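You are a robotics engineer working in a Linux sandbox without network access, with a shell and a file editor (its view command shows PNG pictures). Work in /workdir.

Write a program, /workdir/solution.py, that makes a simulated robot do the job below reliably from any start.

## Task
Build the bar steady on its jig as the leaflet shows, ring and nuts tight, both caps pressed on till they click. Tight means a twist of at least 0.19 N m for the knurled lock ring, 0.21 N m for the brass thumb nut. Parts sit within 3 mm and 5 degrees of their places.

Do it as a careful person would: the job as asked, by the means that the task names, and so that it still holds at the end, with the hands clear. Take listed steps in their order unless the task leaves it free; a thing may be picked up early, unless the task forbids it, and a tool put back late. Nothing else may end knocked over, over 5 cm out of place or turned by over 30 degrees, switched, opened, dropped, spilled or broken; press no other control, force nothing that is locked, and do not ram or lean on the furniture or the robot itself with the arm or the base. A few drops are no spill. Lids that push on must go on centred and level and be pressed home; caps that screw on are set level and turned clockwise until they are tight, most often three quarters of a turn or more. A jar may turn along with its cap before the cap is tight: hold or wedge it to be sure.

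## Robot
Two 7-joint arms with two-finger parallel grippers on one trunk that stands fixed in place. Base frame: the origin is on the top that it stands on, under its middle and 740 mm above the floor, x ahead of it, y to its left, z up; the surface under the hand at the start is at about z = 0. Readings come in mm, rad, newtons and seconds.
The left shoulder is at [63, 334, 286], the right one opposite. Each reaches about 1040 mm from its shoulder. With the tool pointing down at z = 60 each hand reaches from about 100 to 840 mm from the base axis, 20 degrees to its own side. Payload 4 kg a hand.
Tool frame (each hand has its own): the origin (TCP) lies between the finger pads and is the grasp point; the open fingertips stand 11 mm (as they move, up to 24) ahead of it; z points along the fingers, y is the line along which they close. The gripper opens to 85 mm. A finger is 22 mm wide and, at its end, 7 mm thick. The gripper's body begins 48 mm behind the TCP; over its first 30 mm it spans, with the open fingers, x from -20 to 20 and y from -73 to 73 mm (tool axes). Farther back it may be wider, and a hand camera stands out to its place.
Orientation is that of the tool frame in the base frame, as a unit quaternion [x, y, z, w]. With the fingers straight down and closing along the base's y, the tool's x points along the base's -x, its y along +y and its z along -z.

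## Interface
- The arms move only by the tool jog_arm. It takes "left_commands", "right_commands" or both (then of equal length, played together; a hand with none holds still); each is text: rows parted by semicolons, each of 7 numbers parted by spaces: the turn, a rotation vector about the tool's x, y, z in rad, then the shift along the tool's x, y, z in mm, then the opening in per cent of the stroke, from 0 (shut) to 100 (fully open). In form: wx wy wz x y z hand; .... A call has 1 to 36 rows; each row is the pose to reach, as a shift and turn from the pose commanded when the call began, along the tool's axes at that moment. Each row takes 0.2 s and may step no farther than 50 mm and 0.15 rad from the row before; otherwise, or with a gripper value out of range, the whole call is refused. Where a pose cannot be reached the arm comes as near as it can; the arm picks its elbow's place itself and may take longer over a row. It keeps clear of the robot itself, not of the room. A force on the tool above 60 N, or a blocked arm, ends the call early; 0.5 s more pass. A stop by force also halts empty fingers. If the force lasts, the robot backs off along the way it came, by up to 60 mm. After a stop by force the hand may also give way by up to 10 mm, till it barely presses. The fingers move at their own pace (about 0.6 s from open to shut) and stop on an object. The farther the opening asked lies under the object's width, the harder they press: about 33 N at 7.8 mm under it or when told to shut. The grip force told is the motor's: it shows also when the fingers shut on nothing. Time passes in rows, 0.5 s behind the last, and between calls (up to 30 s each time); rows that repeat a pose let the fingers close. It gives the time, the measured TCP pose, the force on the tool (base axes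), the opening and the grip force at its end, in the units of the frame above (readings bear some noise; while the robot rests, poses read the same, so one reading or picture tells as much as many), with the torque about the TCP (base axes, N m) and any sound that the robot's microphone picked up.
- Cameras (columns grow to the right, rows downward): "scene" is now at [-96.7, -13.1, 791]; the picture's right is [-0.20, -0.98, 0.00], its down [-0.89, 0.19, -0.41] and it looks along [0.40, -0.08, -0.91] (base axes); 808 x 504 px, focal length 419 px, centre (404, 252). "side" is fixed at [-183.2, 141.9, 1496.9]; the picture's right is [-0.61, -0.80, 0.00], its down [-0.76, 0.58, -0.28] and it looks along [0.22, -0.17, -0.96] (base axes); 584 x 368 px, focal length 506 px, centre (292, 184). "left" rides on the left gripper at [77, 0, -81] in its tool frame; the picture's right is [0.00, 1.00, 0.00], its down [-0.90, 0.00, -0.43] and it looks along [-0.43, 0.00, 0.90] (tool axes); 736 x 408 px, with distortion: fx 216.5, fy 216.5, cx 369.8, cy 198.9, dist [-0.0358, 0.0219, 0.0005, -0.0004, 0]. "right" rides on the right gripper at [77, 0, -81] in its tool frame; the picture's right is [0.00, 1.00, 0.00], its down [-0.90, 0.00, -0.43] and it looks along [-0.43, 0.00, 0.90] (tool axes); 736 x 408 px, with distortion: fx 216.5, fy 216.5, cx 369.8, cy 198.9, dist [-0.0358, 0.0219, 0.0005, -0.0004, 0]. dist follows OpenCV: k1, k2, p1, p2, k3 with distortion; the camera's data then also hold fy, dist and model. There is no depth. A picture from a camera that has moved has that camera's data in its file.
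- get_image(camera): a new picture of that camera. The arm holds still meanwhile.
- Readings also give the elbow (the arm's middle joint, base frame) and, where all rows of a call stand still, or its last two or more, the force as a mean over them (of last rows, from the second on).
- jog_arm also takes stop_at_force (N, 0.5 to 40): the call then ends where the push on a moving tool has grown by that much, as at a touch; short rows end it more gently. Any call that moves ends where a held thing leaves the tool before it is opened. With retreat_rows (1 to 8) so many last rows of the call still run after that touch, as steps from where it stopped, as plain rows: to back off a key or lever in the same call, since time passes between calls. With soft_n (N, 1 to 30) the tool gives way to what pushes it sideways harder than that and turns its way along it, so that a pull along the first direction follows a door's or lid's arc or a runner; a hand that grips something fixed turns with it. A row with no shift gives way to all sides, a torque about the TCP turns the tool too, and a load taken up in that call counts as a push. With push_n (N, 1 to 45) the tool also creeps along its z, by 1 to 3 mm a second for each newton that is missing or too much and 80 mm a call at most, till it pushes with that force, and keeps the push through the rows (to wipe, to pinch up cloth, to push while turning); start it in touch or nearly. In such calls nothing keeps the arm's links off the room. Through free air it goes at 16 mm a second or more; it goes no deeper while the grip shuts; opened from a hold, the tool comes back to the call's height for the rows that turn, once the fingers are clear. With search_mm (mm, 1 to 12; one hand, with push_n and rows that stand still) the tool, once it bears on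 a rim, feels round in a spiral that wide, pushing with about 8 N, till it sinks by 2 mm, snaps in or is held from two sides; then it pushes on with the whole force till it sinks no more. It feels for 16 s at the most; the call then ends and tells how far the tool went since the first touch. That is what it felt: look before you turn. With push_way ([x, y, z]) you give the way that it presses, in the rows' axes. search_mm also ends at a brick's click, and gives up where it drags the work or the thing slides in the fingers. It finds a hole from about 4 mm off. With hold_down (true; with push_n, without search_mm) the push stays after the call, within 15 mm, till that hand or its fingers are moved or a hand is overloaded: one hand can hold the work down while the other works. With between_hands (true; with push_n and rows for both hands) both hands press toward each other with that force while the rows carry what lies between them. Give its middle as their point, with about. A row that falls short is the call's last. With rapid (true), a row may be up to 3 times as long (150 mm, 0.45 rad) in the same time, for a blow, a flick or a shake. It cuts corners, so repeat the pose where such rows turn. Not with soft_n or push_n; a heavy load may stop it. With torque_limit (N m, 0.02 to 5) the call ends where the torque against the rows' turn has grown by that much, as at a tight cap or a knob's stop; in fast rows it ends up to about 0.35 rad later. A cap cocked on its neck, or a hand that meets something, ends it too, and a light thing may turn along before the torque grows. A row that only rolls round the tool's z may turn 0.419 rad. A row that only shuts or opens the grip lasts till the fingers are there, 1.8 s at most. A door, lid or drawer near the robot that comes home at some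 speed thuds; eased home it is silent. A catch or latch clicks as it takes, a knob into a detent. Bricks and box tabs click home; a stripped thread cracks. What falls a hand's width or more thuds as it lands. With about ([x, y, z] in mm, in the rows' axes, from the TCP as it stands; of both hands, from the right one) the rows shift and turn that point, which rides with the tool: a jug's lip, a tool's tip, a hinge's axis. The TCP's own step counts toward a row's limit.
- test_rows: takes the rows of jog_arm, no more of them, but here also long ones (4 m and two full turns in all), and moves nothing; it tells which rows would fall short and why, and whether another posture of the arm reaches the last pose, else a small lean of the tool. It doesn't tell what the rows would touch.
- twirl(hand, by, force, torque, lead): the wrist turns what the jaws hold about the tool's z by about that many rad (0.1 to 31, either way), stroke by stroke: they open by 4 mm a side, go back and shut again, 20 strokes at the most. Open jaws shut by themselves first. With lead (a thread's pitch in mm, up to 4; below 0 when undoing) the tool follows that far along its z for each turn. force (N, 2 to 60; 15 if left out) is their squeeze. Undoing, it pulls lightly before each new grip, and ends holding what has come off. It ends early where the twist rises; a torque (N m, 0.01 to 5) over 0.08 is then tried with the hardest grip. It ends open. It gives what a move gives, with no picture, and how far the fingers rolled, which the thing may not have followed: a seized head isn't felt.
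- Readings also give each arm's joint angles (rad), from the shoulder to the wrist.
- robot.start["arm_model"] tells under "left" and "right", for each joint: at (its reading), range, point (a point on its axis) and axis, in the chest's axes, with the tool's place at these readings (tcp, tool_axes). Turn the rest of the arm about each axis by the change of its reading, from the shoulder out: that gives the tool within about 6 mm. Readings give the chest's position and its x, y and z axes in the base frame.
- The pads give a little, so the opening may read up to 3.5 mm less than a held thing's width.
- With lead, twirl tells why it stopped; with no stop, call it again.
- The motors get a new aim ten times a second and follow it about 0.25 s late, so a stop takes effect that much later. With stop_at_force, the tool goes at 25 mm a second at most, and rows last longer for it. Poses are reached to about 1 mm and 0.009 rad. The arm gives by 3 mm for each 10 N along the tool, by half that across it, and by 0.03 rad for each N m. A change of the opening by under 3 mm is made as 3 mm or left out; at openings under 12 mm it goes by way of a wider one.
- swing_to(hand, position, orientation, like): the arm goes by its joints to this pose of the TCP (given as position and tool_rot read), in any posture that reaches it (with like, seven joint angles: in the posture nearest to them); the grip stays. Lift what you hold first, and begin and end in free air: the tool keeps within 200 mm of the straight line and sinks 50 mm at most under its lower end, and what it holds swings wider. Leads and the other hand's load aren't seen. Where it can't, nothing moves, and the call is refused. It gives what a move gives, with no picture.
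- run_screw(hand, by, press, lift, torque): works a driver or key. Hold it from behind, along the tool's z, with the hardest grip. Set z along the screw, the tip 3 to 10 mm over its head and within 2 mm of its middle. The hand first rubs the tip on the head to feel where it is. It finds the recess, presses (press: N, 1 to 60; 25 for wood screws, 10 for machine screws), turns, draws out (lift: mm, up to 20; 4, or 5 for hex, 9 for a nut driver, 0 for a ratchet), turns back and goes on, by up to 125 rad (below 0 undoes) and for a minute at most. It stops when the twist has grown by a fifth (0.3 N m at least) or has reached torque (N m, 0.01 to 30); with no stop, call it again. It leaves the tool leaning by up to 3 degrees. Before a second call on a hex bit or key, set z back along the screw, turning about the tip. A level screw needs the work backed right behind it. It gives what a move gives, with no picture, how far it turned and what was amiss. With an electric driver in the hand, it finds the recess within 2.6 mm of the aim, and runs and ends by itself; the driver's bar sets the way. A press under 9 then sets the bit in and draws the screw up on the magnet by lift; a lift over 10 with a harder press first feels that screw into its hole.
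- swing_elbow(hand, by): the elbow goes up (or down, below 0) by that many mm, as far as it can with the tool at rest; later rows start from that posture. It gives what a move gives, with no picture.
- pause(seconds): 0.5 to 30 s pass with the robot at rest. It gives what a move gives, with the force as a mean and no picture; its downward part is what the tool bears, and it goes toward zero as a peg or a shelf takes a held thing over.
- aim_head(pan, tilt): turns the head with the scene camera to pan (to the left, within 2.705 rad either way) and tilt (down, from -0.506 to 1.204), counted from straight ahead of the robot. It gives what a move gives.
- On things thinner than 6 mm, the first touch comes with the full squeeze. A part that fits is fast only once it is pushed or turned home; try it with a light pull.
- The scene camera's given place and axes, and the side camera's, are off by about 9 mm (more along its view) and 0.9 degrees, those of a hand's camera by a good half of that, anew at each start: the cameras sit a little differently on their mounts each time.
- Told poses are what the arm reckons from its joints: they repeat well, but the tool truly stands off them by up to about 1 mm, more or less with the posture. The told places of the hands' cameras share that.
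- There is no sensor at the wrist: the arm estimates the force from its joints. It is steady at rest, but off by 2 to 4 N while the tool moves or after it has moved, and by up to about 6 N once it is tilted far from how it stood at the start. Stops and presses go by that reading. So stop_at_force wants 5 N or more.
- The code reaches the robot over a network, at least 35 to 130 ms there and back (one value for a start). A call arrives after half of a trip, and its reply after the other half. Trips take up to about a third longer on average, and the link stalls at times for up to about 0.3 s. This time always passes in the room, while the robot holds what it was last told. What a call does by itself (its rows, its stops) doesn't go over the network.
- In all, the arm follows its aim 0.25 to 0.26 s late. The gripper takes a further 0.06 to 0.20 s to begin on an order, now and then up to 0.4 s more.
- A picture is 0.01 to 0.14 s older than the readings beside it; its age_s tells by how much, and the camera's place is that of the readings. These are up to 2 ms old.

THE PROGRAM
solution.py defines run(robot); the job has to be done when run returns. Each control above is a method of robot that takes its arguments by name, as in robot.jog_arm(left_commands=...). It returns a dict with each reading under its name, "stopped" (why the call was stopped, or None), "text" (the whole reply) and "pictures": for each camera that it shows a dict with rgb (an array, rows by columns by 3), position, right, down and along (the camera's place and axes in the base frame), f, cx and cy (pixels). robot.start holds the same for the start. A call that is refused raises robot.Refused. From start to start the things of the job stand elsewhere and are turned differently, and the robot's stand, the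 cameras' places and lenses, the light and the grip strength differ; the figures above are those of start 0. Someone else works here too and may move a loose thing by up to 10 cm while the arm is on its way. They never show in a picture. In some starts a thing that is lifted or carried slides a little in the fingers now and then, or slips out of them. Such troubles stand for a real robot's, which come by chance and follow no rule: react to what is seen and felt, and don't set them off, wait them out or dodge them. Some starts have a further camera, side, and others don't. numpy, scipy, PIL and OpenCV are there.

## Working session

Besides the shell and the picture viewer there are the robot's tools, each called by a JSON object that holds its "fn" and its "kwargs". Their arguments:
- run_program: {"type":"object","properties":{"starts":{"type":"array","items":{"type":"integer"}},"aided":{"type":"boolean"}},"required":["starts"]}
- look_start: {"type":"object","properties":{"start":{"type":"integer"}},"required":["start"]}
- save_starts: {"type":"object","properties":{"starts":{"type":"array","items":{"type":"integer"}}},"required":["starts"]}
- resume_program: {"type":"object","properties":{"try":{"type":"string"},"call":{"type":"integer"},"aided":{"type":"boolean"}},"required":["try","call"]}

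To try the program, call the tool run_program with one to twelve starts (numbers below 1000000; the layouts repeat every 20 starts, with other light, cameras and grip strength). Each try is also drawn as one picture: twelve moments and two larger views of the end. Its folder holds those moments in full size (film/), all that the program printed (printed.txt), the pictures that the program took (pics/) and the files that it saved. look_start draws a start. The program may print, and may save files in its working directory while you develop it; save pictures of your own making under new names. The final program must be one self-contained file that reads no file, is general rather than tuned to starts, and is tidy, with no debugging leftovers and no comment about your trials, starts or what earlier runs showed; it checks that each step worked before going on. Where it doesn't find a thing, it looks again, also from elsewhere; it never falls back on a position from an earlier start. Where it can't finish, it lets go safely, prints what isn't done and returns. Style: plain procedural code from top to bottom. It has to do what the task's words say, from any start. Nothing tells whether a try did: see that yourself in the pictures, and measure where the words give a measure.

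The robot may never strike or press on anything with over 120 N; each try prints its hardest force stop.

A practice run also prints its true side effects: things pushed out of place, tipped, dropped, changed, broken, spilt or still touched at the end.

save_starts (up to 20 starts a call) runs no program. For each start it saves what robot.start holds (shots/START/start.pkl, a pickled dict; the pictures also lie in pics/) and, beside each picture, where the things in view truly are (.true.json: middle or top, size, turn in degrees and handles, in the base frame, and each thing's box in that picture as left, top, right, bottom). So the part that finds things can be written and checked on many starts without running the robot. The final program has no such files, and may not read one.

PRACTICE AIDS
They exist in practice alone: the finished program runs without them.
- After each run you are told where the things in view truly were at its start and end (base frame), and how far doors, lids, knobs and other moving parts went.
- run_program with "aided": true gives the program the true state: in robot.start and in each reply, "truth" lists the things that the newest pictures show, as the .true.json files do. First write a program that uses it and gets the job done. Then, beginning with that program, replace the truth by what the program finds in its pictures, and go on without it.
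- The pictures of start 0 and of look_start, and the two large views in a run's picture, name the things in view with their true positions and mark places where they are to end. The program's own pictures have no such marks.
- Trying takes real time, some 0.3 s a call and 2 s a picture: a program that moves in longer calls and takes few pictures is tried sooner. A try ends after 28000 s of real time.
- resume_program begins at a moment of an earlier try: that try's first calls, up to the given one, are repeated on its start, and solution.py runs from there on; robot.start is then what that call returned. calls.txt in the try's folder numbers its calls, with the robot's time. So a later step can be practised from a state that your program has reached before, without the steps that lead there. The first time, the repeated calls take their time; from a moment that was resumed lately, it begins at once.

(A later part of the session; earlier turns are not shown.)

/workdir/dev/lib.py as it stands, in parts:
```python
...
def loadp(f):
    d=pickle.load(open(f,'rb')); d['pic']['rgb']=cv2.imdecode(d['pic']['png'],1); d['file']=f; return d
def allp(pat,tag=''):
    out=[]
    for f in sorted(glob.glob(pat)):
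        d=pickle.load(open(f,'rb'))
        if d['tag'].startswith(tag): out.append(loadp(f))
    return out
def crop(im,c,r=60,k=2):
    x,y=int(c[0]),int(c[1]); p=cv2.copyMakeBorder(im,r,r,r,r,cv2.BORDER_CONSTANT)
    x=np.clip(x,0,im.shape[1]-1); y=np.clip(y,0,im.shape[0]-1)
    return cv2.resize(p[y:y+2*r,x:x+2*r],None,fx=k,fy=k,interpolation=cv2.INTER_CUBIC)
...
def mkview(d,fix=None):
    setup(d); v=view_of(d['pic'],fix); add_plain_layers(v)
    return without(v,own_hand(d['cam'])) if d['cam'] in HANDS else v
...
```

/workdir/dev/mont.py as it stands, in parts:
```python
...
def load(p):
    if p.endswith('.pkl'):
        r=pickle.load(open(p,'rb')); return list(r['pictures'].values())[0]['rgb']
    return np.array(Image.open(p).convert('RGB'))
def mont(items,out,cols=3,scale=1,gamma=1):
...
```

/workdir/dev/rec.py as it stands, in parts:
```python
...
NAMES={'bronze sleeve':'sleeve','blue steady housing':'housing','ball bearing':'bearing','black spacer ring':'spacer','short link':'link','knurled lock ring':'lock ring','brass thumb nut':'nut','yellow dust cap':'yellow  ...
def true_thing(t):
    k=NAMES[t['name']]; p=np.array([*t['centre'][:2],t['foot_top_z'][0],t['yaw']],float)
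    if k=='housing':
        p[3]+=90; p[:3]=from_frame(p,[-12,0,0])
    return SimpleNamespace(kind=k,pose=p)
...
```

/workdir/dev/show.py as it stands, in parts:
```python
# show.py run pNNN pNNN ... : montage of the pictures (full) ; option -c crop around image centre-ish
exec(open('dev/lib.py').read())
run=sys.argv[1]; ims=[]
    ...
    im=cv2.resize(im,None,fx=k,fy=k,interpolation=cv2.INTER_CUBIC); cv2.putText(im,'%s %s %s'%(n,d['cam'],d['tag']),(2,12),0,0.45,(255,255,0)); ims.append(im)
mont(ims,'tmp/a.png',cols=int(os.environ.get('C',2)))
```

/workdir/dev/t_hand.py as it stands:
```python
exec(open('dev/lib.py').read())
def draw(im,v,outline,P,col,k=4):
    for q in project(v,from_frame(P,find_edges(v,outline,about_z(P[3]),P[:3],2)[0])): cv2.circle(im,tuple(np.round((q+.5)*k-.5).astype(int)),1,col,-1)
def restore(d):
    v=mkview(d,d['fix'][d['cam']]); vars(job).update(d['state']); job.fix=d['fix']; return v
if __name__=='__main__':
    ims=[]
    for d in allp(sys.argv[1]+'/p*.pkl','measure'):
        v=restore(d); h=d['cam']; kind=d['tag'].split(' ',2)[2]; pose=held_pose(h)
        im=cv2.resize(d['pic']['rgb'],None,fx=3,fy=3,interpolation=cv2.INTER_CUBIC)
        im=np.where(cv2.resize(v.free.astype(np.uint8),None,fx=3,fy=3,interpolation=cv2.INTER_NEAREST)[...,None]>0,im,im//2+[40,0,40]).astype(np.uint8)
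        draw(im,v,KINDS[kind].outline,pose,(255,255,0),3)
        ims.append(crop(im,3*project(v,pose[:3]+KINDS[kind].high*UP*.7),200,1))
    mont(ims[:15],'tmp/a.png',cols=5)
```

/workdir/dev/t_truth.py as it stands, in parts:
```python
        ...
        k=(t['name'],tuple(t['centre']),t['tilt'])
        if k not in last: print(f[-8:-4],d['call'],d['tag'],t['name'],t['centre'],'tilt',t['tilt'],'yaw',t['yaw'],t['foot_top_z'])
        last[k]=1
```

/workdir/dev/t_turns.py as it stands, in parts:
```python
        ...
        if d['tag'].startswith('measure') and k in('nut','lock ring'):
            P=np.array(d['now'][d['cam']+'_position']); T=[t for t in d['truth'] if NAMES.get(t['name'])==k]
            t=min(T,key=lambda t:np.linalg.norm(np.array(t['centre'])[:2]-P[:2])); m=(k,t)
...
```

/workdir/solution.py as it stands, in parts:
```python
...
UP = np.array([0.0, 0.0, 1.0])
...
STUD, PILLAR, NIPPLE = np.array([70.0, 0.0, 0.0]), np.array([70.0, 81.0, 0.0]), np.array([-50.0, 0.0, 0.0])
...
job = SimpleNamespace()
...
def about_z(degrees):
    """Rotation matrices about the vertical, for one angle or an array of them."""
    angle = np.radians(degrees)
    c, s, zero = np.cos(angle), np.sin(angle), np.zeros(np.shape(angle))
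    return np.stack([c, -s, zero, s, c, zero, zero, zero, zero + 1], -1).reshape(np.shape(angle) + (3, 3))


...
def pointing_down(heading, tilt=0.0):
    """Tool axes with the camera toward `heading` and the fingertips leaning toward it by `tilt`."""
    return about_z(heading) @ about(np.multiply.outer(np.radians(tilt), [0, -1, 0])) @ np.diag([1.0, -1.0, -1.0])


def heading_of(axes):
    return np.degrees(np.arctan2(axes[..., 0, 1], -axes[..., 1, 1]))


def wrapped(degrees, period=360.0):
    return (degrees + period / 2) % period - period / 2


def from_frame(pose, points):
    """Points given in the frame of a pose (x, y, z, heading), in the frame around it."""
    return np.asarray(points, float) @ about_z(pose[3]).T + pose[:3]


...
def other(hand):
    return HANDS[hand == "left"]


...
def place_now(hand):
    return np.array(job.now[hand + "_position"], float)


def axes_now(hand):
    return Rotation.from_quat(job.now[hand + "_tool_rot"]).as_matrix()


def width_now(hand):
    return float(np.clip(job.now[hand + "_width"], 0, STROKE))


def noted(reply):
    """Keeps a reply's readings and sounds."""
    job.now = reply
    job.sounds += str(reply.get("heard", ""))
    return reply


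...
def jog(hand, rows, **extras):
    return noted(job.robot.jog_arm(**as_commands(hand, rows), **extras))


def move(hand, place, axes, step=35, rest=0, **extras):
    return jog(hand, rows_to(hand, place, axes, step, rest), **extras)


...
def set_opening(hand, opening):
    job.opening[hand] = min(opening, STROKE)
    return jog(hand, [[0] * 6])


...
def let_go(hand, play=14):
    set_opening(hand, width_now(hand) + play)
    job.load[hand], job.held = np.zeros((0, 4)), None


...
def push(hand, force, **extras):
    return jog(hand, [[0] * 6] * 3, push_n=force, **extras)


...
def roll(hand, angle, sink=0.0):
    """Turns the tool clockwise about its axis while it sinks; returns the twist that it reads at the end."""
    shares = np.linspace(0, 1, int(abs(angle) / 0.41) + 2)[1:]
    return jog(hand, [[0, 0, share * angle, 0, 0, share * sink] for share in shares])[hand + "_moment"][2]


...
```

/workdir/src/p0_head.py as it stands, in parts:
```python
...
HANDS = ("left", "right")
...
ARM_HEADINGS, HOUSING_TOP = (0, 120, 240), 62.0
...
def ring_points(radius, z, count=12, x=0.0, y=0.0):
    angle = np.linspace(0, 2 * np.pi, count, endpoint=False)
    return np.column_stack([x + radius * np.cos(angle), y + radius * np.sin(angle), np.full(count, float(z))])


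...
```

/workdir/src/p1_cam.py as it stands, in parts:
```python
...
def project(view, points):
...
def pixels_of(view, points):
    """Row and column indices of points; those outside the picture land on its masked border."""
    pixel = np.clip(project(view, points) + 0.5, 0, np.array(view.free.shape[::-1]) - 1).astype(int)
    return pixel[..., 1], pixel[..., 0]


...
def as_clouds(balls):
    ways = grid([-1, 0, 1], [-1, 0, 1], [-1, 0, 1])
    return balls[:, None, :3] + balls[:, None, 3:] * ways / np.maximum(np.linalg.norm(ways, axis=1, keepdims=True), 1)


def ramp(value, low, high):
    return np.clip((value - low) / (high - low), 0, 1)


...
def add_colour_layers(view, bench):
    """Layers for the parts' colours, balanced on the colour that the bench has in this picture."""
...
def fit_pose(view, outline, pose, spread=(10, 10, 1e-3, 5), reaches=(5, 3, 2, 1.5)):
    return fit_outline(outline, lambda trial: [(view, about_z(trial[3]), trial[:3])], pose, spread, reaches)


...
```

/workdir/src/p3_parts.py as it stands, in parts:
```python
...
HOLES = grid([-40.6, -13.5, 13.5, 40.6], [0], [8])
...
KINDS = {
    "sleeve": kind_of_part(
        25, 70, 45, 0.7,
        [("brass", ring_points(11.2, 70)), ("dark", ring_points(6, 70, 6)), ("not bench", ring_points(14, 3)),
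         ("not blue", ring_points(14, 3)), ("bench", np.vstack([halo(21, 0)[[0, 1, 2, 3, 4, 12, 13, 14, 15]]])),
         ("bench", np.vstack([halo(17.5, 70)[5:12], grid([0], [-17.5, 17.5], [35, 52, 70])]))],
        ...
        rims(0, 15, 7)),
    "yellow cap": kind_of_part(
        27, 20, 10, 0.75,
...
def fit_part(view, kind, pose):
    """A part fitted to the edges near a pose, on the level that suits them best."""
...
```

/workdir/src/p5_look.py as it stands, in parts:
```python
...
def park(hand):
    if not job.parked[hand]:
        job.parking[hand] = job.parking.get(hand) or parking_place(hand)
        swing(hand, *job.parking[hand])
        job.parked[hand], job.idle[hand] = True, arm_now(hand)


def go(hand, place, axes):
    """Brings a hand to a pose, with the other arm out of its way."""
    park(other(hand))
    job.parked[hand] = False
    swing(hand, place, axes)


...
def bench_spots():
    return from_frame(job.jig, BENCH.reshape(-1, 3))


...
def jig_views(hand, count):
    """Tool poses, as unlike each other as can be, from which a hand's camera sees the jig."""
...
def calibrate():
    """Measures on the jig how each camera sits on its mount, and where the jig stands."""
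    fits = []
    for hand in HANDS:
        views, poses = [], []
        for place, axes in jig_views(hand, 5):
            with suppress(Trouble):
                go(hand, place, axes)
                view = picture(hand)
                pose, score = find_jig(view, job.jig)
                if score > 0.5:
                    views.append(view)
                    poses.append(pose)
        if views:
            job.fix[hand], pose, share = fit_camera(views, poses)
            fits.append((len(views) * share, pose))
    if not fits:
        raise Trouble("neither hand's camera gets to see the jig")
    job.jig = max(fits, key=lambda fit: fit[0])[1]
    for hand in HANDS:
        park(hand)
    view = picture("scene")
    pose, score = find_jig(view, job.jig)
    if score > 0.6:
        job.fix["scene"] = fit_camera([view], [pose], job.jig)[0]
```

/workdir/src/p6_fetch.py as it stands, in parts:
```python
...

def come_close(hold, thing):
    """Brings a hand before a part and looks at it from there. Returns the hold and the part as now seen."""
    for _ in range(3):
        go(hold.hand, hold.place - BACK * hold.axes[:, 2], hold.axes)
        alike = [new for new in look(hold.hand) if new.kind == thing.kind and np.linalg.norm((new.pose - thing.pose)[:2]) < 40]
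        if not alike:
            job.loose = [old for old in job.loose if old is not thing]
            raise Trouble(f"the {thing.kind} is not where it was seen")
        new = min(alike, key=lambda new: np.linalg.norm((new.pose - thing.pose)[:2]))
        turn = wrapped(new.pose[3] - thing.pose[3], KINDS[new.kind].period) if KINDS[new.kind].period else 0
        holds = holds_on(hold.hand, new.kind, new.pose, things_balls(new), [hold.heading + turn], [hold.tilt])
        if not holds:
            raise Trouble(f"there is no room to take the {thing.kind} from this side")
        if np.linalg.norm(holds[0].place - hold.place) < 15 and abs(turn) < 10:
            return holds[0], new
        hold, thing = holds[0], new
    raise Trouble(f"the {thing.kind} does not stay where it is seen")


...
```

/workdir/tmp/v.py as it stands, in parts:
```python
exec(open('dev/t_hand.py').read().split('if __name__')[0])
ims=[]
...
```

View /workdir/tmp/b.png

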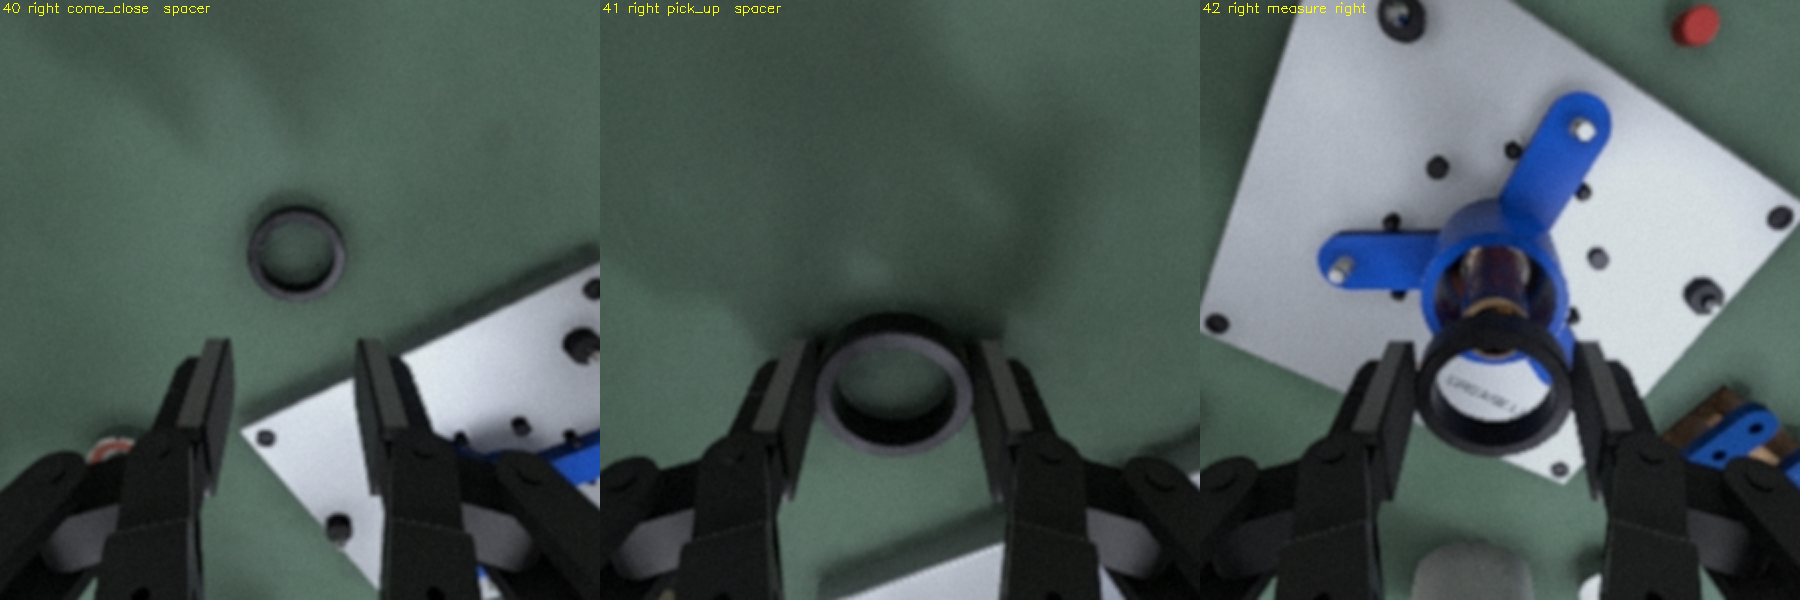

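View /workdir/runs/020_start18/film.png

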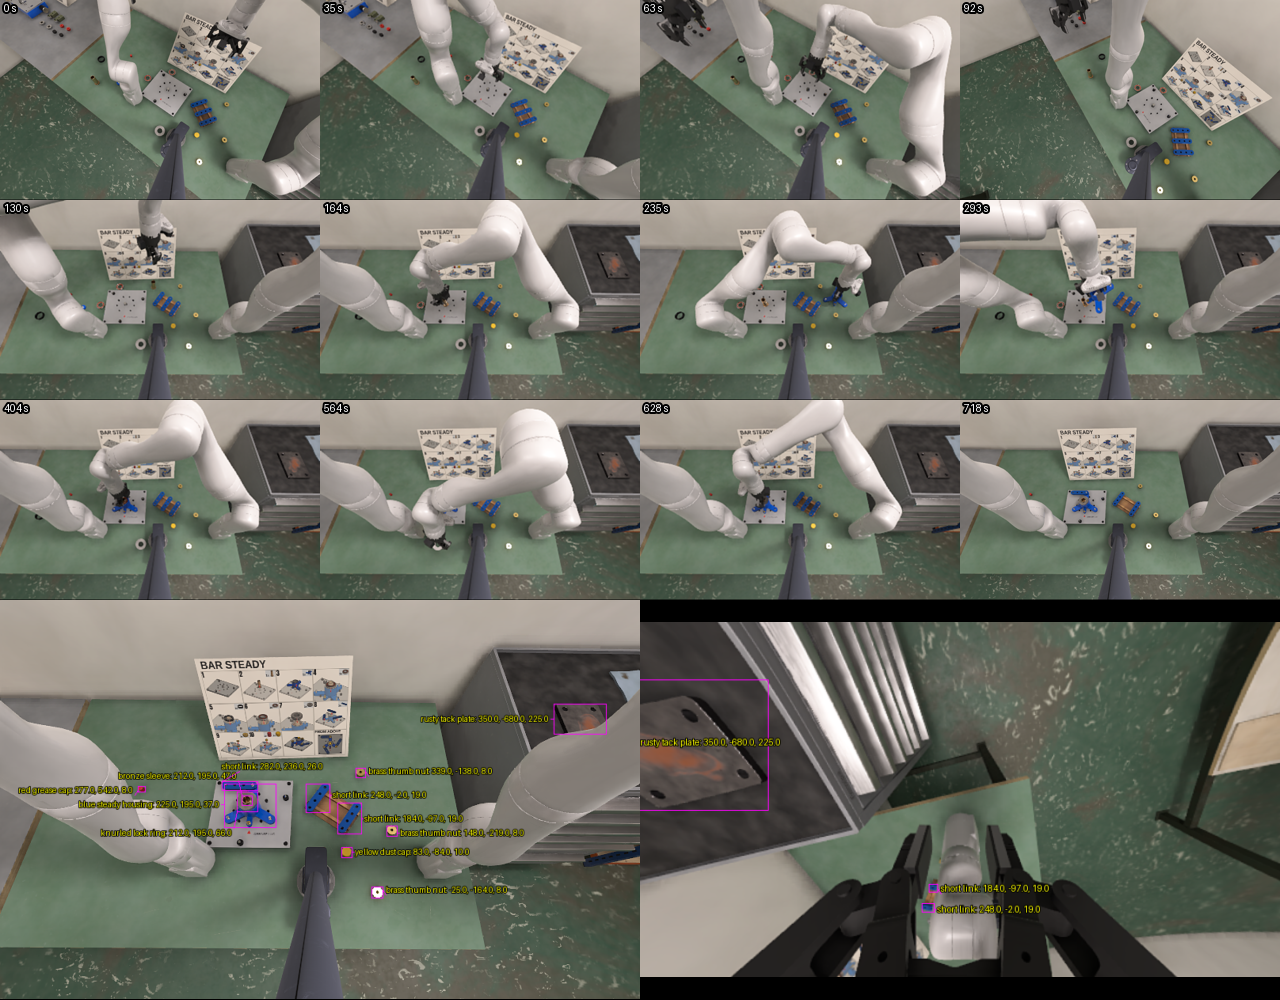

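```bash
cd /workdir; python3 - <<'EOF'
import re
s=open('src/p5_look.py').read()
s=s.replace("""        views, poses = [], []
        for place, axes in jig_views(hand, 5):""","""        park(other(hand))
        views, poses = [], []
        for place, axes in jig_views(hand, 5):""")
open('src/p5_look.py','w').write(s)
EOF
cat > dev/m_twist.py <<'EOF'
def trace(what,kind='',**kw): pass
def nut_yaw(hand):
    r=job.robot.get_image(camera=hand); P=from_frame(job.jig,STUD)
    t=min((t for t in r['truth'] if 'nut' in t['name']),key=lambda t:np.linalg.norm(np.array(t['centre'])[:2]-P[:2]))
    hs=[t for t in r['truth'] if 'housing' in t['name']]
    return t['yaw'],hs[0]['yaw'] if hs else None,t['centre'][2]
def rolls(hand,angle,step,**kw):
    n=int(np.ceil(abs(angle)/step))
    return jog(hand,[[0,0,angle*k/n,0,0,0] for k in range(1,n+1)],**kw)[hand+'_moment'][2]
def screw_on(step,hold):
    hand=hold.hand; stroke=np.radians(hold.stroke); middle=place_now(hand)+about_z(hold.heading)@job.grip[:3]*[1,1,0]
    y0=nut_yaw(hand)[0]; pitch=1.25/2/np.pi; rolled=0
    def ang():
        y,h,z=nut_yaw(hand); return int(wrapped(y0-y-1728))
    while rolled<4.9*2*np.pi:
        if rolled:
            roll(hand,-stroke); move(hand,middle-min(rolled*pitch,6)*UP,hold.axes); set_opening(hand,0)
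        roll(hand,stroke,stroke*pitch*(rolled*pitch<6)); rolled+=stroke; g=job.now[hand+'_finger_force']; let_go(hand,11)
    print('grip',g,hand,'stroke',hold.stroke,'angle',ang(),flush=True)
    low=middle-6*UP; mid=pointing_down(hold.heading-hold.stroke/2)
    def goto(head,off=(0,0,0)):
        d=wrapped(heading_of(axes_now(hand))-head); 
        if abs(d)>5: roll(hand,np.radians(d))
        move(hand,low+about_z(head)@np.array(off,float),pointing_down(head))
    H=hold.heading
    def loosen(to):
        set_opening(hand,39); goto(H-hold.stroke+20); set_opening(hand,0)
        for k in range(14):
            a=ang()
            if a<=to: break
            rolls(hand,-np.radians(min(max(a-to,6),12)),0.06)
        set_opening(hand,39); return a
    if g>30:
        set_opening(hand,39); goto(H-hold.stroke/2-30); set_opening(hand,0)
        for k in range(16):
            a=ang(); f,b=[],[]
            for c in range(9):
                b.append(rolls(hand,-0.06,0.03)); f.append(rolls(hand,0.06,0.03))
            a2=ang(); rolls(hand,-0.06,0.03); a3=ang()
            print('angle',a,a2,'back',a3,'fwd %.3f back %.3f half %.3f'%(np.mean(f),np.mean(b),(np.mean(f)-np.mean(b))/2),flush=True)
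            if a3>a2-2: rolls(hand,-0.06,0.03)
            if a3<-15: break
        set_opening(hand,39)
    def base():
        goto(H); set_opening(hand,0)
        for k in range(4): roll(hand,stroke/4)
    def slow():
        goto(H); set_opening(hand,0); rolls(hand,0.7,0.02); rolls(hand,0.7,0.02)
    def rapid():
        goto(H); set_opening(hand,0); rolls(hand,2.4,0.44,rapid=True)
    def hammer():
        goto(H)
        for k in range(4):
            job.opening[hand]=0; rolls(hand,0.6,0.1); set_opening(hand,36)
    def tw():
        goto(H); r=noted(job.robot.twirl(hand=hand,by=3,force=60,torque=0.5)); job.opening[hand]=width_now(hand)
    def sidepush():
        goto(H); set_opening(hand,0); move(hand,place_now(hand)+5*axes_now(hand)[:,1],axes_now(hand),step=2)
        print('   F',job.now[hand+'_ft_force'],width_now(hand)); rolls(hand,1.4,0.1,about=[0,0,0])
    def top():
        move(hand,place_now(hand)+22*UP,axes_now(hand)); set_opening(hand,17); goto(H,(0,0,19)); push(hand,40); print('   F',job.now[hand+'_ft_force'],place_now(hand)[2]-low[2])
        rolls(hand,2.0,0.14,push_n=44); move(hand,place_now(hand)+10*UP,axes_now(hand))
    def wedge():
        goto(H,(0,0,11.5)); set_opening(hand,0); print('   w',width_now(hand)); rolls(hand,2.0,0.14,push_n=20); move(hand,place_now(hand)+10*UP,axes_now(hand))
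    def edge(x):
        def f():
            goto(H,(x,0,0)); set_opening(hand,0); print('   w',width_now(hand)); rolls(hand,1.4,0.1,about=[-x,0,0])
        return f
    def wiggle():
        goto(H); set_opening(hand,0); rolls(hand,0.6,0.1)
        jog(hand,[[0,0,0.14*min(k%6,6-k%6),0,0,0] for k in range(1,37)])
    def wait():
        goto(H); set_opening(hand,0); rolls(hand,0.6,0.1)
        for k in range(10): rolls(hand,0.04,0.04); noted(job.robot.pause(seconds=3))
    for name,f in (('base',base),('slow',slow),('rapid',rapid),('hammer',hammer),('twirl',tw),('wiggle',wiggle),('wait',wait),('edge+',edge(9)),('edge-',edge(-9)),('side',sidepush),('wedge',wedge),('top',top),('base',base)):
        try:
            a=loosen(5); out=[]
            for k in range(2):
                f(); set_opening(hand,39); out.append(ang())
            print(name,'from',a,'to',out,nut_yaw(hand)[1:],flush=True)
        except job.robot.Refused as e: print(name,'refused',e); set_opening(hand,39)
STEPS=[STEPS[0],STEPS[1],STEPS[6],STEPS[9]]
EOF
cat src/p*.py dev/m_twist.py > solution.py; python3 -m py_compile solution.py
```

```text
(no output)
```

{"fn": "run_program", "kwargs": {"starts": [7,10,6], "aided": true}}

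```text
start 7: the program ran to its end; ended at 1183 s after 893 calls; force stops 0; side effects: none; picture: runs/021_start7/film.png
truly, at the start (base frame, mm): bronze sleeve middle [98.0, -243.0, 35.0], turned 74.0 degrees; blue steady housing middle [374.0, 225.0, 25.0], turned -147.0 degrees; ball bearing middle [101.0, -129.0, 6.0], turned 72.0 degrees; ball bearing middle [144.0, 128.0, 6.0], turned 4.0 degrees; black spacer ring middle [168.0, 369.0, 6.0], turned -10.0 degrees; short link middle [388.0, -317.0, 19.0], turned -15.0 degrees; short link middle [374.0, -372.0, 19.0], turned -15.0 degrees; short link middle [359.0, -428.0, 19.0], turned -15.0 degrees; knurled lock ring middle [197.0, -553.0, 9.0], turned -178.0 degrees; brass thumb nut middle [234.0, -332.0, 8.0], turned 111.0 degrees; brass thumb nut middle [262.0, -275.0, 8.0], turned 95.0 degrees; brass thumb nut middle [178.0, -350.0, 8.0], turned -82.0 degrees; yellow dust cap middle [354.0, -499.0, 10.0], turned -48.0 degrees; red grease cap middle [249.0, 62.0, 8.0], turned -86.0 degrees; leaflet middle [615.0, -31.0, 133.0], turned -92.0 degrees; wooden link rest middle [374.0, -372.0, 8.0], turned -15.0 degrees
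truly, at the end (base frame, mm): bronze sleeve middle [312.0, -105.0, 47.0], turned 159.0 degrees; blue steady housing middle [325.0, -105.0, 37.0], turned -90.0 degrees; ball bearing middle [101.0, -129.0, 6.0], turned 72.0 degrees; ball bearing middle [144.0, 128.0, 6.0], turned 4.0 degrees; black spacer ring middle [168.0, 369.0, 6.0], turned -10.0 degrees; short link middle [388.0, -317.0, 19.0], turned -15.0 degrees; short link middle [374.0, -372.0, 19.0], turned -15.0 degrees; short link middle [382.0, -65.0, 26.0], turned 90.0 degrees; knurled lock ring middle [197.0, -553.0, 9.0], turned -178.0 degrees; brass thumb nut middle [234.0, -332.0, 8.0], turned 111.0 degrees; brass thumb nut middle [382.0, -105.0, 38.0], turned 162.0 degrees; brass thumb nut middle [178.0, -350.0, 8.0], turned -82.0 degrees; yellow dust cap middle [354.0, -499.0, 10.0], turned -48.0 degrees; red grease cap middle [249.0, 62.0, 8.0], turned -86.0 degrees
grip 43.5 left stroke 165 angle 27
angle 27 19 back 17 fwd 0.407 back -0.093 half 0.250
angle 17 16 back 13 fwd 0.329 back -0.034 half 0.182
angle 13 13 back 10 fwd 0.283 back -0.032 half 0.158
angle 10 10 back 6 fwd 0.246 back 0.046 half 0.100
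angle 6 6 back 3 fwd 0.170 back 0.076 half 0.047
angle 3 3 back 0 fwd 0.178 back 0.081 half 0.048
angle 0 -1 back -4 fwd 0.137 back 0.089 half 0.024
angle -4 -4 back -7 fwd 0.124 back 0.099 half 0.013
angle -7 -8 back -11 fwd 0.097 back 0.088 half 0.004
angle -11 -11 back -14 fwd 0.180 back 0.110 half 0.035
angle -14 -14 back -18 fwd 0.181 back 0.121 half 0.030
base from -18 to [28, 29] (-90.0, 38.0)
slow from 4 to [27, 30] (-91.0, 38.0)
rapid from 5 to [28, 29] (-90.0, 38.0)
hammer from 3 to [27, 28] (-90.0, 38.0)
twirl from 3 to [27, 29] (-90.0, 38.0)
wiggle from 4 to [16, 16] (-90.0, 38.0)
wait from 5 to [29, 32] (-91.0, 38.0)
   w 27.6
   w 27.6
edge+ from 1 to [26, 26] (-90.0, 38.0)
   w 8.1
   w 27.9
edge- from 26 to [8, 26] (-90.0, 38.0)
   F [3.8, 3.9, 0.5] 27.6
   F [6.0, 4.8, 0.2] 27.6
side from -1 to [26, 27] (-90.0, 38.0)
   w 0.0
   w 0.0
wedge from 5 to [8, 9] (-90.0, 38.0)
   F [-4.4, 6.4, 23.9] 12.599999999999994
   F [-3.2, 5.4, 23.2] 12.599999999999994
top from 3 to [18, 18] (-90.0, 38.0)
base from 1 to [27, 29] (-90.0, 38.0)

start 10: the program ran to its end; ended at 851 s after 576 calls; force stops 0; side effects: none; picture: runs/021_start10/film.png
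truly, at the start (base frame, mm): bronze sleeve middle [206.0, 313.0, 35.0], turned 37.0 degrees; blue steady housing middle [394.0, 217.0, 25.0], turned 92.0 degrees; ball bearing middle [230.0, 90.0, 6.0], turned -50.0 degrees; ball bearing middle [284.0, 427.0, 6.0], turned 78.0 degrees; black spacer ring middle [128.0, 172.0, 6.0], turned -78.0 degrees; short link middle [335.0, -334.0, 19.0], turned -10.0 degrees; short link middle [325.0, -391.0, 19.0], turned -10.0 degrees; short link middle [315.0, -447.0, 19.0], turned -10.0 degrees; knurled lock ring middle [189.0, -288.0, 9.0], turned 125.0 degrees; brass thumb nut middle [89.0, -145.0, 8.0], turned -34.0 degrees; brass thumb nut middle [303.0, -545.0, 8.0], turned -102.0 degrees; brass thumb nut middle [370.0, -273.0, 8.0], turned 76.0 degrees; yellow dust cap middle [475.0, -356.0, 10.0], turned -126.0 degrees; red grease cap middle [458.0, -196.0, 8.0], turned -103.0 degrees; leaflet middle [588.0, -28.0, 133.0], turned -89.0 degrees; wooden link rest middle [325.0, -391.0, 8.0], turned -10.0 degrees
truly, at the end (base frame, mm): bronze sleeve middle [312.0, -105.0, 47.0], turned 4.0 degrees; blue steady housing middle [308.0, -91.0, 44.0], turned -18.0 degrees; ball bearing middle [230.0, 90.0, 6.0], turned -50.0 degrees; ball bearing middle [284.0, 427.0, 6.0], turned 78.0 degrees; black spacer ring middle [128.0, 172.0, 6.0], turned -78.0 degrees; short link middle [335.0, -334.0, 19.0], turned -10.0 degrees; short link middle [325.0, -391.0, 19.0], turned -10.0 degrees; short link middle [289.0, -25.0, 28.0], turned 161.0 degrees; knurled lock ring middle [189.0, -288.0, 9.0], turned 125.0 degrees; brass thumb nut middle [89.0, -145.0, 8.0], turned -34.0 degrees; brass thumb nut middle [303.0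, -545.0, 8.0], turned -102.0 degrees; brass thumb nut middle [326.0, -37.0, 44.0], turned -153.0 degrees; yellow dust cap middle [475.0, -356.0, 10.0], turned -126.0 degrees; red grease cap middle [458.0, -196.0, 8.0], turned -103.0 degrees
grip 22.2 right stroke 165 angle 18
base from 1 to [20, 22] (-90.0, 38.0)
slow from 5 to [21, 25] (-90.0, 38.0)
rapid from 4 to [19, 21] (-90.0, 38.0)
hammer from -1 to [21, 23] (-90.0, 38.0)
twirl from 5 to [21, 24] (-90.0, 38.0)
wiggle from 5 to [9, 7] (-90.0, 38.0)
wait from 1 to [22, 24] (-90.0, 38.0)
   w 28.1
   w 0.0
edge+ from 5 to [16, 16] (-88.0, 41.0)
   w 0.0
   w 0.0
edge- from -39 to [-39, -39] (-33.0, 47.0)
   F [-1.7, 1.4, -0.6] 0.0
   F [-1.2, 0.4, 0.2] 0.0
side from -39 to [-39, -39] (-33.0, 47.0)
   w 0.0
   w 0.0
wedge from -39 to [-39, -38] (-34.0, 47.0)
   F [-0.3, 0.5, 2.1] 0.8999999999999986
   F [-1.0, 0.4, 1.3] 1.5
top from -53 to [-53, -53] (-18.0, 44.0)
base from -53 to [-53, -53] (-18.0, 44.0)

start 6: the program ran to its end; ended at 1111 s after 813 calls; force stops 0; side effects: none; picture: runs/021_start6/film.png
truly, at the start (base frame, mm): bronze sleeve middle [423.0, 79.0, 35.0], turned -40.0 degrees; blue steady housing middle [445.0, 233.0, 25.0], turned 103.0 degrees; ball bearing middle [118.0, -45.0, 6.0], turned -109.0 degrees; ball bearing middle [105.0, 116.0, 6.0], turned 112.0 degrees; black spacer ring middle [311.0, 340.0, 6.0], turned -5.0 degrees; short link middle [308.0, -289.0, 19.0], turned 14.0 degrees; short link middle [322.0, -344.0, 19.0], turned 14.0 degrees; short link middle [336.0, -399.0, 19.0], turned 14.0 degrees; knurled lock ring middle [438.0, -515.0, 9.0], turned -56.0 degrees; brass thumb nut middle [158.0, -130.0, 8.0], turned 41.0 degrees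; brass thumb nut middle [106.0, -403.0, 8.0], turned 173.0 degrees; brass thumb nut middle [439.0, -311.0, 8.0], turned 99.0 degrees; yellow dust cap middle [456.0, -410.0, 10.0], turned 164.0 degrees; red grease cap middle [220.0, 184.0, 8.0], turned -78.0 degrees; leaflet middle [600.0, -94.0, 133.0], turned -86.0 degrees; wooden link rest middle [322.0, -344.0, 8.0], turned 14.0 degrees
truly, at the end (base frame, mm): bronze sleeve middle [312.0, -105.0, 47.0], turned -70.0 degrees; blue steady housing middle [325.0, -105.0, 37.0], turned -90.0 degrees; ball bearing middle [118.0, -45.0, 6.0], turned -109.0 degrees; ball bearing middle [105.0, 116.0, 6.0], turned 112.0 degrees; black spacer ring middle [311.0, 340.0, 6.0], turned -5.0 degrees; short link middle [308.0, -289.0, 19.0], turned 14.0 degrees; short link middle [322.0, -344.0, 19.0], turned 14.0 degrees; short link middle [382.0, -65.0, 26.0], turned 89.0 degrees; knurled lock ring middle [438.0, -515.0, 9.0], turned -56.0 degrees; brass thumb nut middle [382.0, -105.0, 38.0], turned 155.0 degrees; brass thumb nut middle [106.0, -403.0, 8.0], turned 173.0 degrees; brass thumb nut middle [439.0, -311.0, 8.0], turned 99.0 degrees; yellow dust cap middle [456.0, -410.0, 10.0], turned 164.0 degrees; red grease cap middle [220.0, 184.0, 8.0], turned -78.0 degrees
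the nut is not where it was seen; trying again
grip 31.7 left stroke 165 angle 24
angle 24 18 back 18 fwd 0.188 back -0.257 half 0.222
angle 14 13 back 10 fwd 0.130 back -0.077 half 0.103
angle 10 10 back 7 fwd 0.069 back -0.152 half 0.111
angle 7 6 back 3 fwd 0.046 back -0.128 half 0.087
angle 3 3 back 0 fwd 0.051 back -0.079 half 0.065
angle 0 -1 back -4 fwd 0.083 back 0.021 half 0.031
angle -4 -4 back -7 fwd -0.026 back -0.068 half 0.021
angle -7 -7 back -11 fwd 0.010 back -0.037 half 0.023
angle -11 -11 back -14 fwd 0.053 back -0.027 half 0.040
angle -14 -14 back -18 fwd -0.019 back -0.053 half 0.017
base from -18 to [24, 25] (-90.0, 38.0)
slow from 3 to [24, 27] (-90.0, 38.0)
rapid from 4 to [24, 24] (-90.0, 38.0)
hammer from 1 to [24, 25] (-90.0, 38.0)
twirl from 1 to [24, 26] (-90.0, 38.0)
wiggle from 3 to [7, 7] (-90.0, 38.0)
wait from 1 to [24, 27] (-90.0, 38.0)
   w 28.0
   w 27.6
edge+ from 5 to [22, 23] (-90.0, 38.0)
   w 28.0
   w 27.6
edge- from 5 to [21, 23] (-90.0, 38.0)
   F [-5.6, 3.6, 2.5] 27.6
   F [-5.8, 5.5, 2.6] 27.6
side from 0 to [23, 24] (-90.0, 38.0)
   w 0.0
   w 0.0
wedge from 0 to [10, 10] (-90.0, 38.0)
   F [-2.6, 3.8, 22.2] 13.600000000000001
   F [-3.5, 3.2, 22.2] 13.300000000000004
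top from 5 to [18, 20] (-90.0, 38.0)
base from 4 to [24, 25] (-90.0, 38.0)
```

```bash
cd /workdir
cat > dev/t_obl.py <<'EOF'
exec(open('dev/lib.py').read())
import collections
B=collections.defaultdict(list)
for f in sorted(glob.glob('runs/020_start*/p*.pkl')+glob.glob('runs/019_start*/p*.pkl')):
    d=pickle.load(open(f,'rb'))
    if d['cam'] not in HANDS or not d['truth'] or d['jig'] is None: continue
    P=np.array(d['pic']['position'])
    for t in d['truth']:
        if t['name'] not in NAMES or t['foot_top_z'][0]>1: continue
        r=np.array(t['centre'])-P; dist=np.linalg.norm(r); el=np.degrees(np.arcsin(-r[2]/dist))
        if r@d['pic']['along']/dist<0.75: continue
        B[NAMES[t['name']]+(' F' if t['tilt']>90 else '')].append((dist*(1+ (el/35)**2),f,t,el,dist))
ims=[]
for k in ('sleeve','lock ring','yellow cap','red cap','nut','nut F','bearing','housing'):
    n=0
    for _,f,t,el,dist in sorted(B[k],key=lambda x:x[0]):
        d=loadp(f); v=mkview(d,d['fix'][d['cam']]); c=np.array(t['centre'],float)
        if not v.free[pixels_of(v,c+ring_points(20,0))].all(): continue
        r=int(216/dist*max(KINDS[k.replace(' F','')].width*(2.5 if k=='housing' else 1),KINDS[k.replace(' F','')].high)*0.9)
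        im=crop(d['pic']['rgb'],project(v,c),r,90/r); im=cv2.resize(im,(180,180))[::-1,::-1].copy()
        cv2.putText(im,'%s %d %d'%(k,el,dist),(1,10),0,0.4,(255,255,0)); ims.append(im); n+=1
        if n==4: break
mont(ims,'tmp/a.png',cols=8)
EOF
python3 dev/t_obl.py
```

```text
(no output)
```

View /workdir/tmp/a.png

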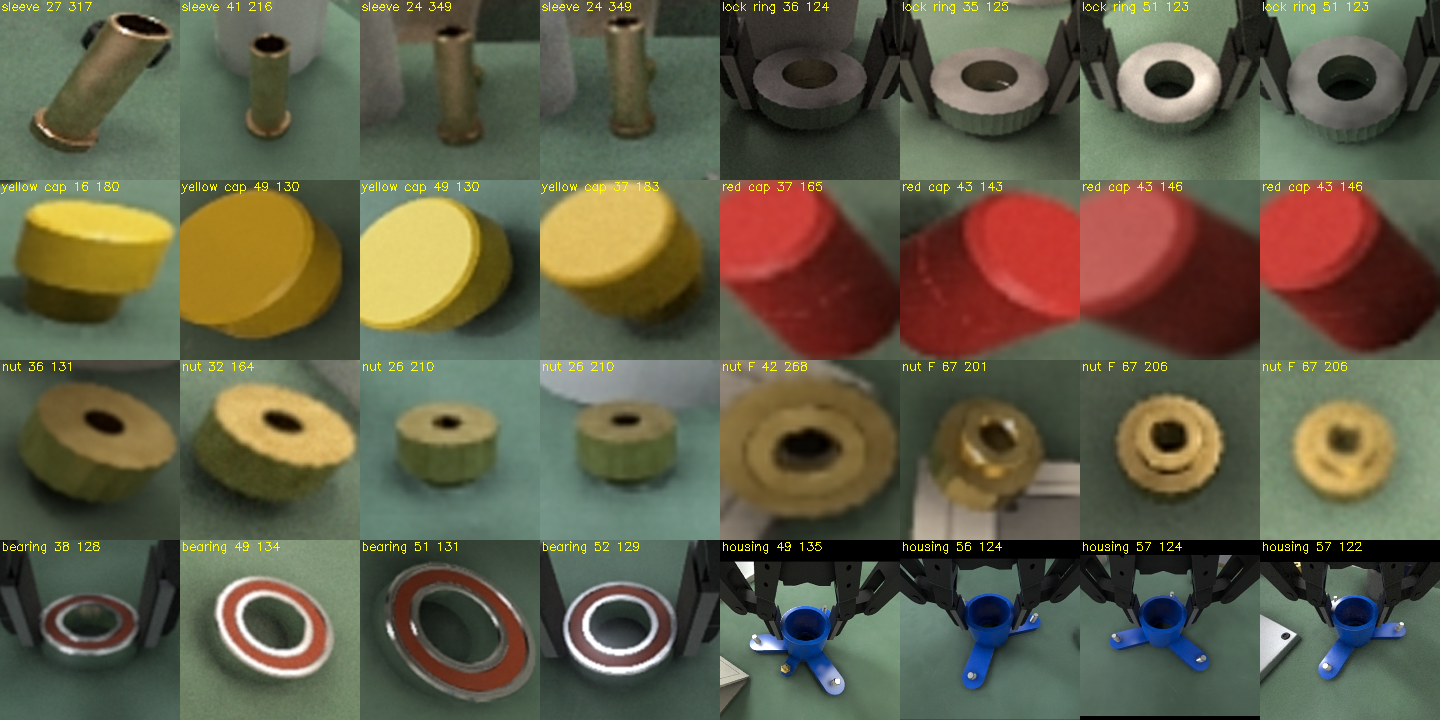

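```bash
cd /workdir; cat > dev/solid.py <<'EOF'
def slab(radius, foot, top, start=0.0, end=0.0, heading=0.0):
    loop = ring_points(radius, 0, 20) @ about_z(9).T
    loop[:, 0] += np.where(loop[:, 0] > 0, end, start)
    return (loop + [[foot * UP], [top * UP]]) @ about_z(heading).T
SOL={
 'sleeve':([slab(16,0,4),slab(12.5,4,70)],[slab(10,0,70)],'brass2',True),
 'housing':([slab(13,0,10,0,70,h) for h in ARM_HEADINGS]+[slab(7.5,0,10,-50,0),slab(29.3,0,50)],[],'blue',False),
 'bearing':([slab(20.8,0,12)],[slab(15.2,0,12)],'red',True),
 'spacer':([slab(23.5,0,12)],[slab(19,0,12)],'black',False),
 'lock ring':([slab(17,0,6),slab(28,6,18)],[slab(13,0,18)],'steel',True),
 'link':([slab(12.5,0,8,-40.8,40.8)],[slab(4.35,0,8,x,x) for x in HOLES[:,0]],'blue',False),
 'nut':([slab(8.5,0,5),slab(14,5,16)],[slab(4.2,0,16)],'brass2',True),
 'red cap':([slab(7,0,15)],[],'red',False),
 'yellow cap':([slab(9.8,0,8),slab(13.4,8,20)],[],'yellow',False)}
def layers2(view):
    pixel = pixels_of(view, bench_spots() + 8 * UP)
    green = view.free[pixel] & (view.layers["green"][pixel] > 0.5)
    bench=np.median(view.rgb[pixel][green] if green.sum() > 50 else view.rgb.reshape(-1, 3), 0)
    add_colour_layers(view,bench)
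    red, green, blue = np.moveaxis((view.rgb + 3) / (bench + 3) * np.float32([0.81, 1, 0.855]), 2, 0)
    L=view.layers
    L['brass2']=ramp(blue / red, 0.9, 0.76) * (1 - L["red"]) * ramp(green, 0.45, 0.7)
    L['white']=ramp(green, 1.6, 1.9)
def patch_of(view,kind,centre,radius):
    mid=project(view,centre); half=np.abs(project(view,as_clouds(np.array([[*centre,radius]]))[0])-mid).max()
    n=120; k=n/2/half
    M=np.array([[k,0,n/2-k*mid[0]],[0,k,n/2-k*mid[1]]])
    lay=view.layers[SOL[kind][2]].astype(np.float32); free=view.free.astype(np.float32)
    w=lambda a:cv2.warpAffine(a.astype(np.float32),M,(n,n))
    pro=w(lay*free); con=w((1-lay)*free*(1-0.8*view.layers['white']))
    return SimpleNamespace(view=view,k=k,off=M[:,2],pro=pro.ravel(),con=con.ravel(),n=n,w=w)
def paint(patch,kind,places,axes):
    pieces,holes,_,metal=SOL[kind]; P=np.array(pieces+holes)
    px=project(patch.view,np.einsum('nij,pkqj->npkqi',axes,P)+places[:,None,None,None])*patch.k+patch.off
    px=np.clip(px*16,-2e4,2e4).astype(np.int32)
    eye=np.einsum('ni,ni->n',patch.view.place-places,axes[:,:,2])
    C=np.zeros((len(places),patch.n,patch.n),np.uint8)
    for c,q,e in zip(C,px,eye):
        up=int(e>KINDS[kind].high/2)
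        for piece in q[:len(pieces)][::2*up-1]:
            cv2.fillConvexPoly(c,cv2.convexHull(piece.reshape(-1,2)),1,shift=4); cv2.fillConvexPoly(c,piece[up],2,shift=4)
        for hole in q[len(pieces):]:
            cv2.fillConvexPoly(c,hole[up],3,shift=4)
            a,th=cv2.intersectConvexConvex(np.float32(hole[0]),np.float32(hole[1]))
            if a>0: cv2.fillConvexPoly(c,np.int32(th),0,shift=4)
    return C.reshape(len(places),-1)
def sscore(patches,kind,places,axes):
    metal=SOL[kind][3]; out=0
    flat=np.abs(axes[:,2,2])
    for p in patches:
        C=paint(p,kind,places,axes); E=np.stack([p.pro,p.con],1)
        wall,face,inner=((C==k).astype(np.float32)@E for k in (1,2,3))
        if kind=='bearing': s=face[:,0]-face[:,1]
        elif metal: s=face[:,0]+0.6*wall[:,0]+0.3*inner[:,0]-(0.1+0.9*flat)*face[:,1]-(0.6-0.5*flat)*wall[:,1]
        else: s=face[:,0]+wall[:,0]+inner[:,0]-face[:,1]-0.7*wall[:,1]-0.3*inner[:,1]
        out=out+s
    return out
def search(f,spread,count=40,rounds=8,rng=np.random.default_rng(0)):
    spread=np.array(spread,float); X=rng.uniform(-1,1,(count*2,len(spread)))*spread; X[0]=0; S=f(X)
    for r in range(rounds):
        top=np.argsort(-S)[:count//5]; X,S=X[top],S[top]; spread=spread*0.62
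        Y=X[rng.integers(0,len(X),count)]+rng.normal(0,0.5,(count,len(spread)))*spread
        X=np.vstack([X,Y]); S=np.concatenate([S,f(Y)])
    top=np.argsort(-S)[:4]
    return X[top].mean(0),S.max()
EOF
cat > dev/t_solid.py <<'EOF'
exec(open('dev/t_hand.py').read().split('if __name__')[0]); exec(open('dev/solid.py').read())
import collections
R=collections.defaultdict(list); BAD=[]; T0=time.time(); rng=np.random.default_rng(1)
for run in sys.argv[1:]:
    for d in allp(run+'/p*.pkl','come_close'):
        kind=d['tag'].split('  ')[1]; h=d['cam']
        if not d['fix'][h].any(): continue
        v=restore(d); part=KINDS[kind]
        T=[t for t in d['truth'] if NAMES.get(t['name'])==kind and t['tilt']<3]
        if not T: continue
        aim=place_now(h)+100*axes_now(h)[:,2]
        t=min(T,key=lambda t:np.linalg.norm(np.array(t['centre'])-aim)); tp=true_thing(t).pose
        if np.linalg.norm(tp[:2]-aim[:2])>40: continue
        layers2(v); p0=tp+[*rng.uniform(-4,4,2),0,rng.uniform(-5,5)]
        size=np.linalg.norm(np.array(SOL[kind][0]).reshape(-1,3)-part.high/2*UP,axis=1).max()
        pa=patch_of(v,kind,p0[:3]+part.high/2*UP,size+9)
        x,s=search(lambda X:sscore([pa],kind,p0[:3]+X*[1,1,0],about_z(p0[3]+X[:,2])),[7,7,8 if part.period else 0])
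        p=p0+[x[0],x[1],0,x[2]]
        pe,sh=fit_pose(v,part.outline,p,(1.5,1.5,1e-3,2 if part.period else 1e-3),(1.5,1.5))
        po,sho=fit_part(v,kind,p0*[1,1,0,1]+[0,0,tp[2],0])
        Rz=about_z(heading_of(axes_now(h)))
        e=[np.r_[((q-tp)[:3]@Rz)[:2],(q-tp)[3]*bool(part.period)] for q in (p,pe,po)]
        R[kind].append(np.concatenate(e))
        if np.hypot(*e[0][:2])>2.2 or abs(e[0][2])>2:
            C=paint(pa,kind,p[None,:3],about_z(p[3])[None]).reshape(120,120)
            im=np.dstack([pa.w(v.rgb[...,c]) for c in range(3)]).astype(np.uint8); ly=np.dstack([pa.pro.reshape(120,120)*255,C*80,pa.con.reshape(120,120)*80]).astype(np.uint8)
            im=np.vstack([im,ly]); cv2.putText(im,'%s %s'%(run[-2:],d['file'][-7:-4]),(1,10),0,0.4,(255,255,0)); BAD.append(im)
for k,a in R.items():
    a=np.array(a); print('%-10s n%2d'%(k,len(a)),*['| %s bias %.1f rms %.2f max %.1f ang %.1f'%(n,a[:,3*i].mean(),np.sqrt((a[:,3*i:3*i+2]**2).sum(1).mean()),np.hypot(a[:,3*i],a[:,3*i+1]).max(),np.abs(a[:,3*i+2]).max()) for i,n in enumerate(('sol','+edge','old'))])
print(time.time()-T0,len(BAD))
if BAD: mont(BAD[:24],'tmp/a.png',cols=12)
EOF
python3 dev/t_solid.py runs/020_start* runs/019_start*
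```

```text
sleeve     n20 | sol bias 0.5 rms 1.11 max 2.0 ang 0.0 | +edge bias 0.4 rms 1.00 max 1.9 ang 0.0 | old bias 0.3 rms 0.98 max 1.8 ang 0.0
housing    n27 | sol bias 0.1 rms 1.67 max 2.6 ang 0.7 | +edge bias -0.1 rms 1.42 max 2.3 ang 1.3 | old bias -0.1 rms 1.40 max 2.3 ang 5.0
bearing    n45 | sol bias 0.4 rms 0.92 max 1.8 ang 0.0 | +edge bias 0.4 rms 0.98 max 1.9 ang 0.0 | old bias 0.4 rms 0.98 max 1.9 ang 0.0
spacer     n22 | sol bias 1.0 rms 1.55 max 2.9 ang 0.0 | +edge bias 0.8 rms 1.33 max 2.1 ang 0.0 | old bias 0.0 rms 1.05 max 2.3 ang 0.0
lock ring  n19 | sol bias -0.0 rms 0.83 max 1.6 ang 0.0 | +edge bias 0.0 rms 0.85 max 1.6 ang 0.0 | old bias 0.0 rms 0.85 max 1.6 ang 0.0
link       n46 | sol bias 0.0 rms 0.89 max 1.9 ang 1.8 | +edge bias 0.4 rms 0.87 max 1.5 ang 1.6 | old bias 0.4 rms 0.89 max 1.9 ang 1.6
nut        n61 | sol bias 0.3 rms 1.53 max 7.6 ang 0.0 | +edge bias 0.2 rms 1.33 max 7.7 ang 0.0 | old bias -0.1 rms 0.65 max 1.3 ang 0.0
red cap    n 7 | sol bias -0.0 rms 0.92 max 1.8 ang 0.0 | +edge bias 0.2 rms 0.97 max 1.5 ang 0.0 | old bias 0.2 rms 0.98 max 1.6 ang 0.0
yellow cap n 9 | sol bias 0.3 rms 0.90 max 1.1 ang 0.0 | +edge bias 0.3 rms 0.98 max 1.2 ang 0.0 | old bias 0.3 rms 0.98 max 1.2 ang 0.0
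21.478036165237427 14
```

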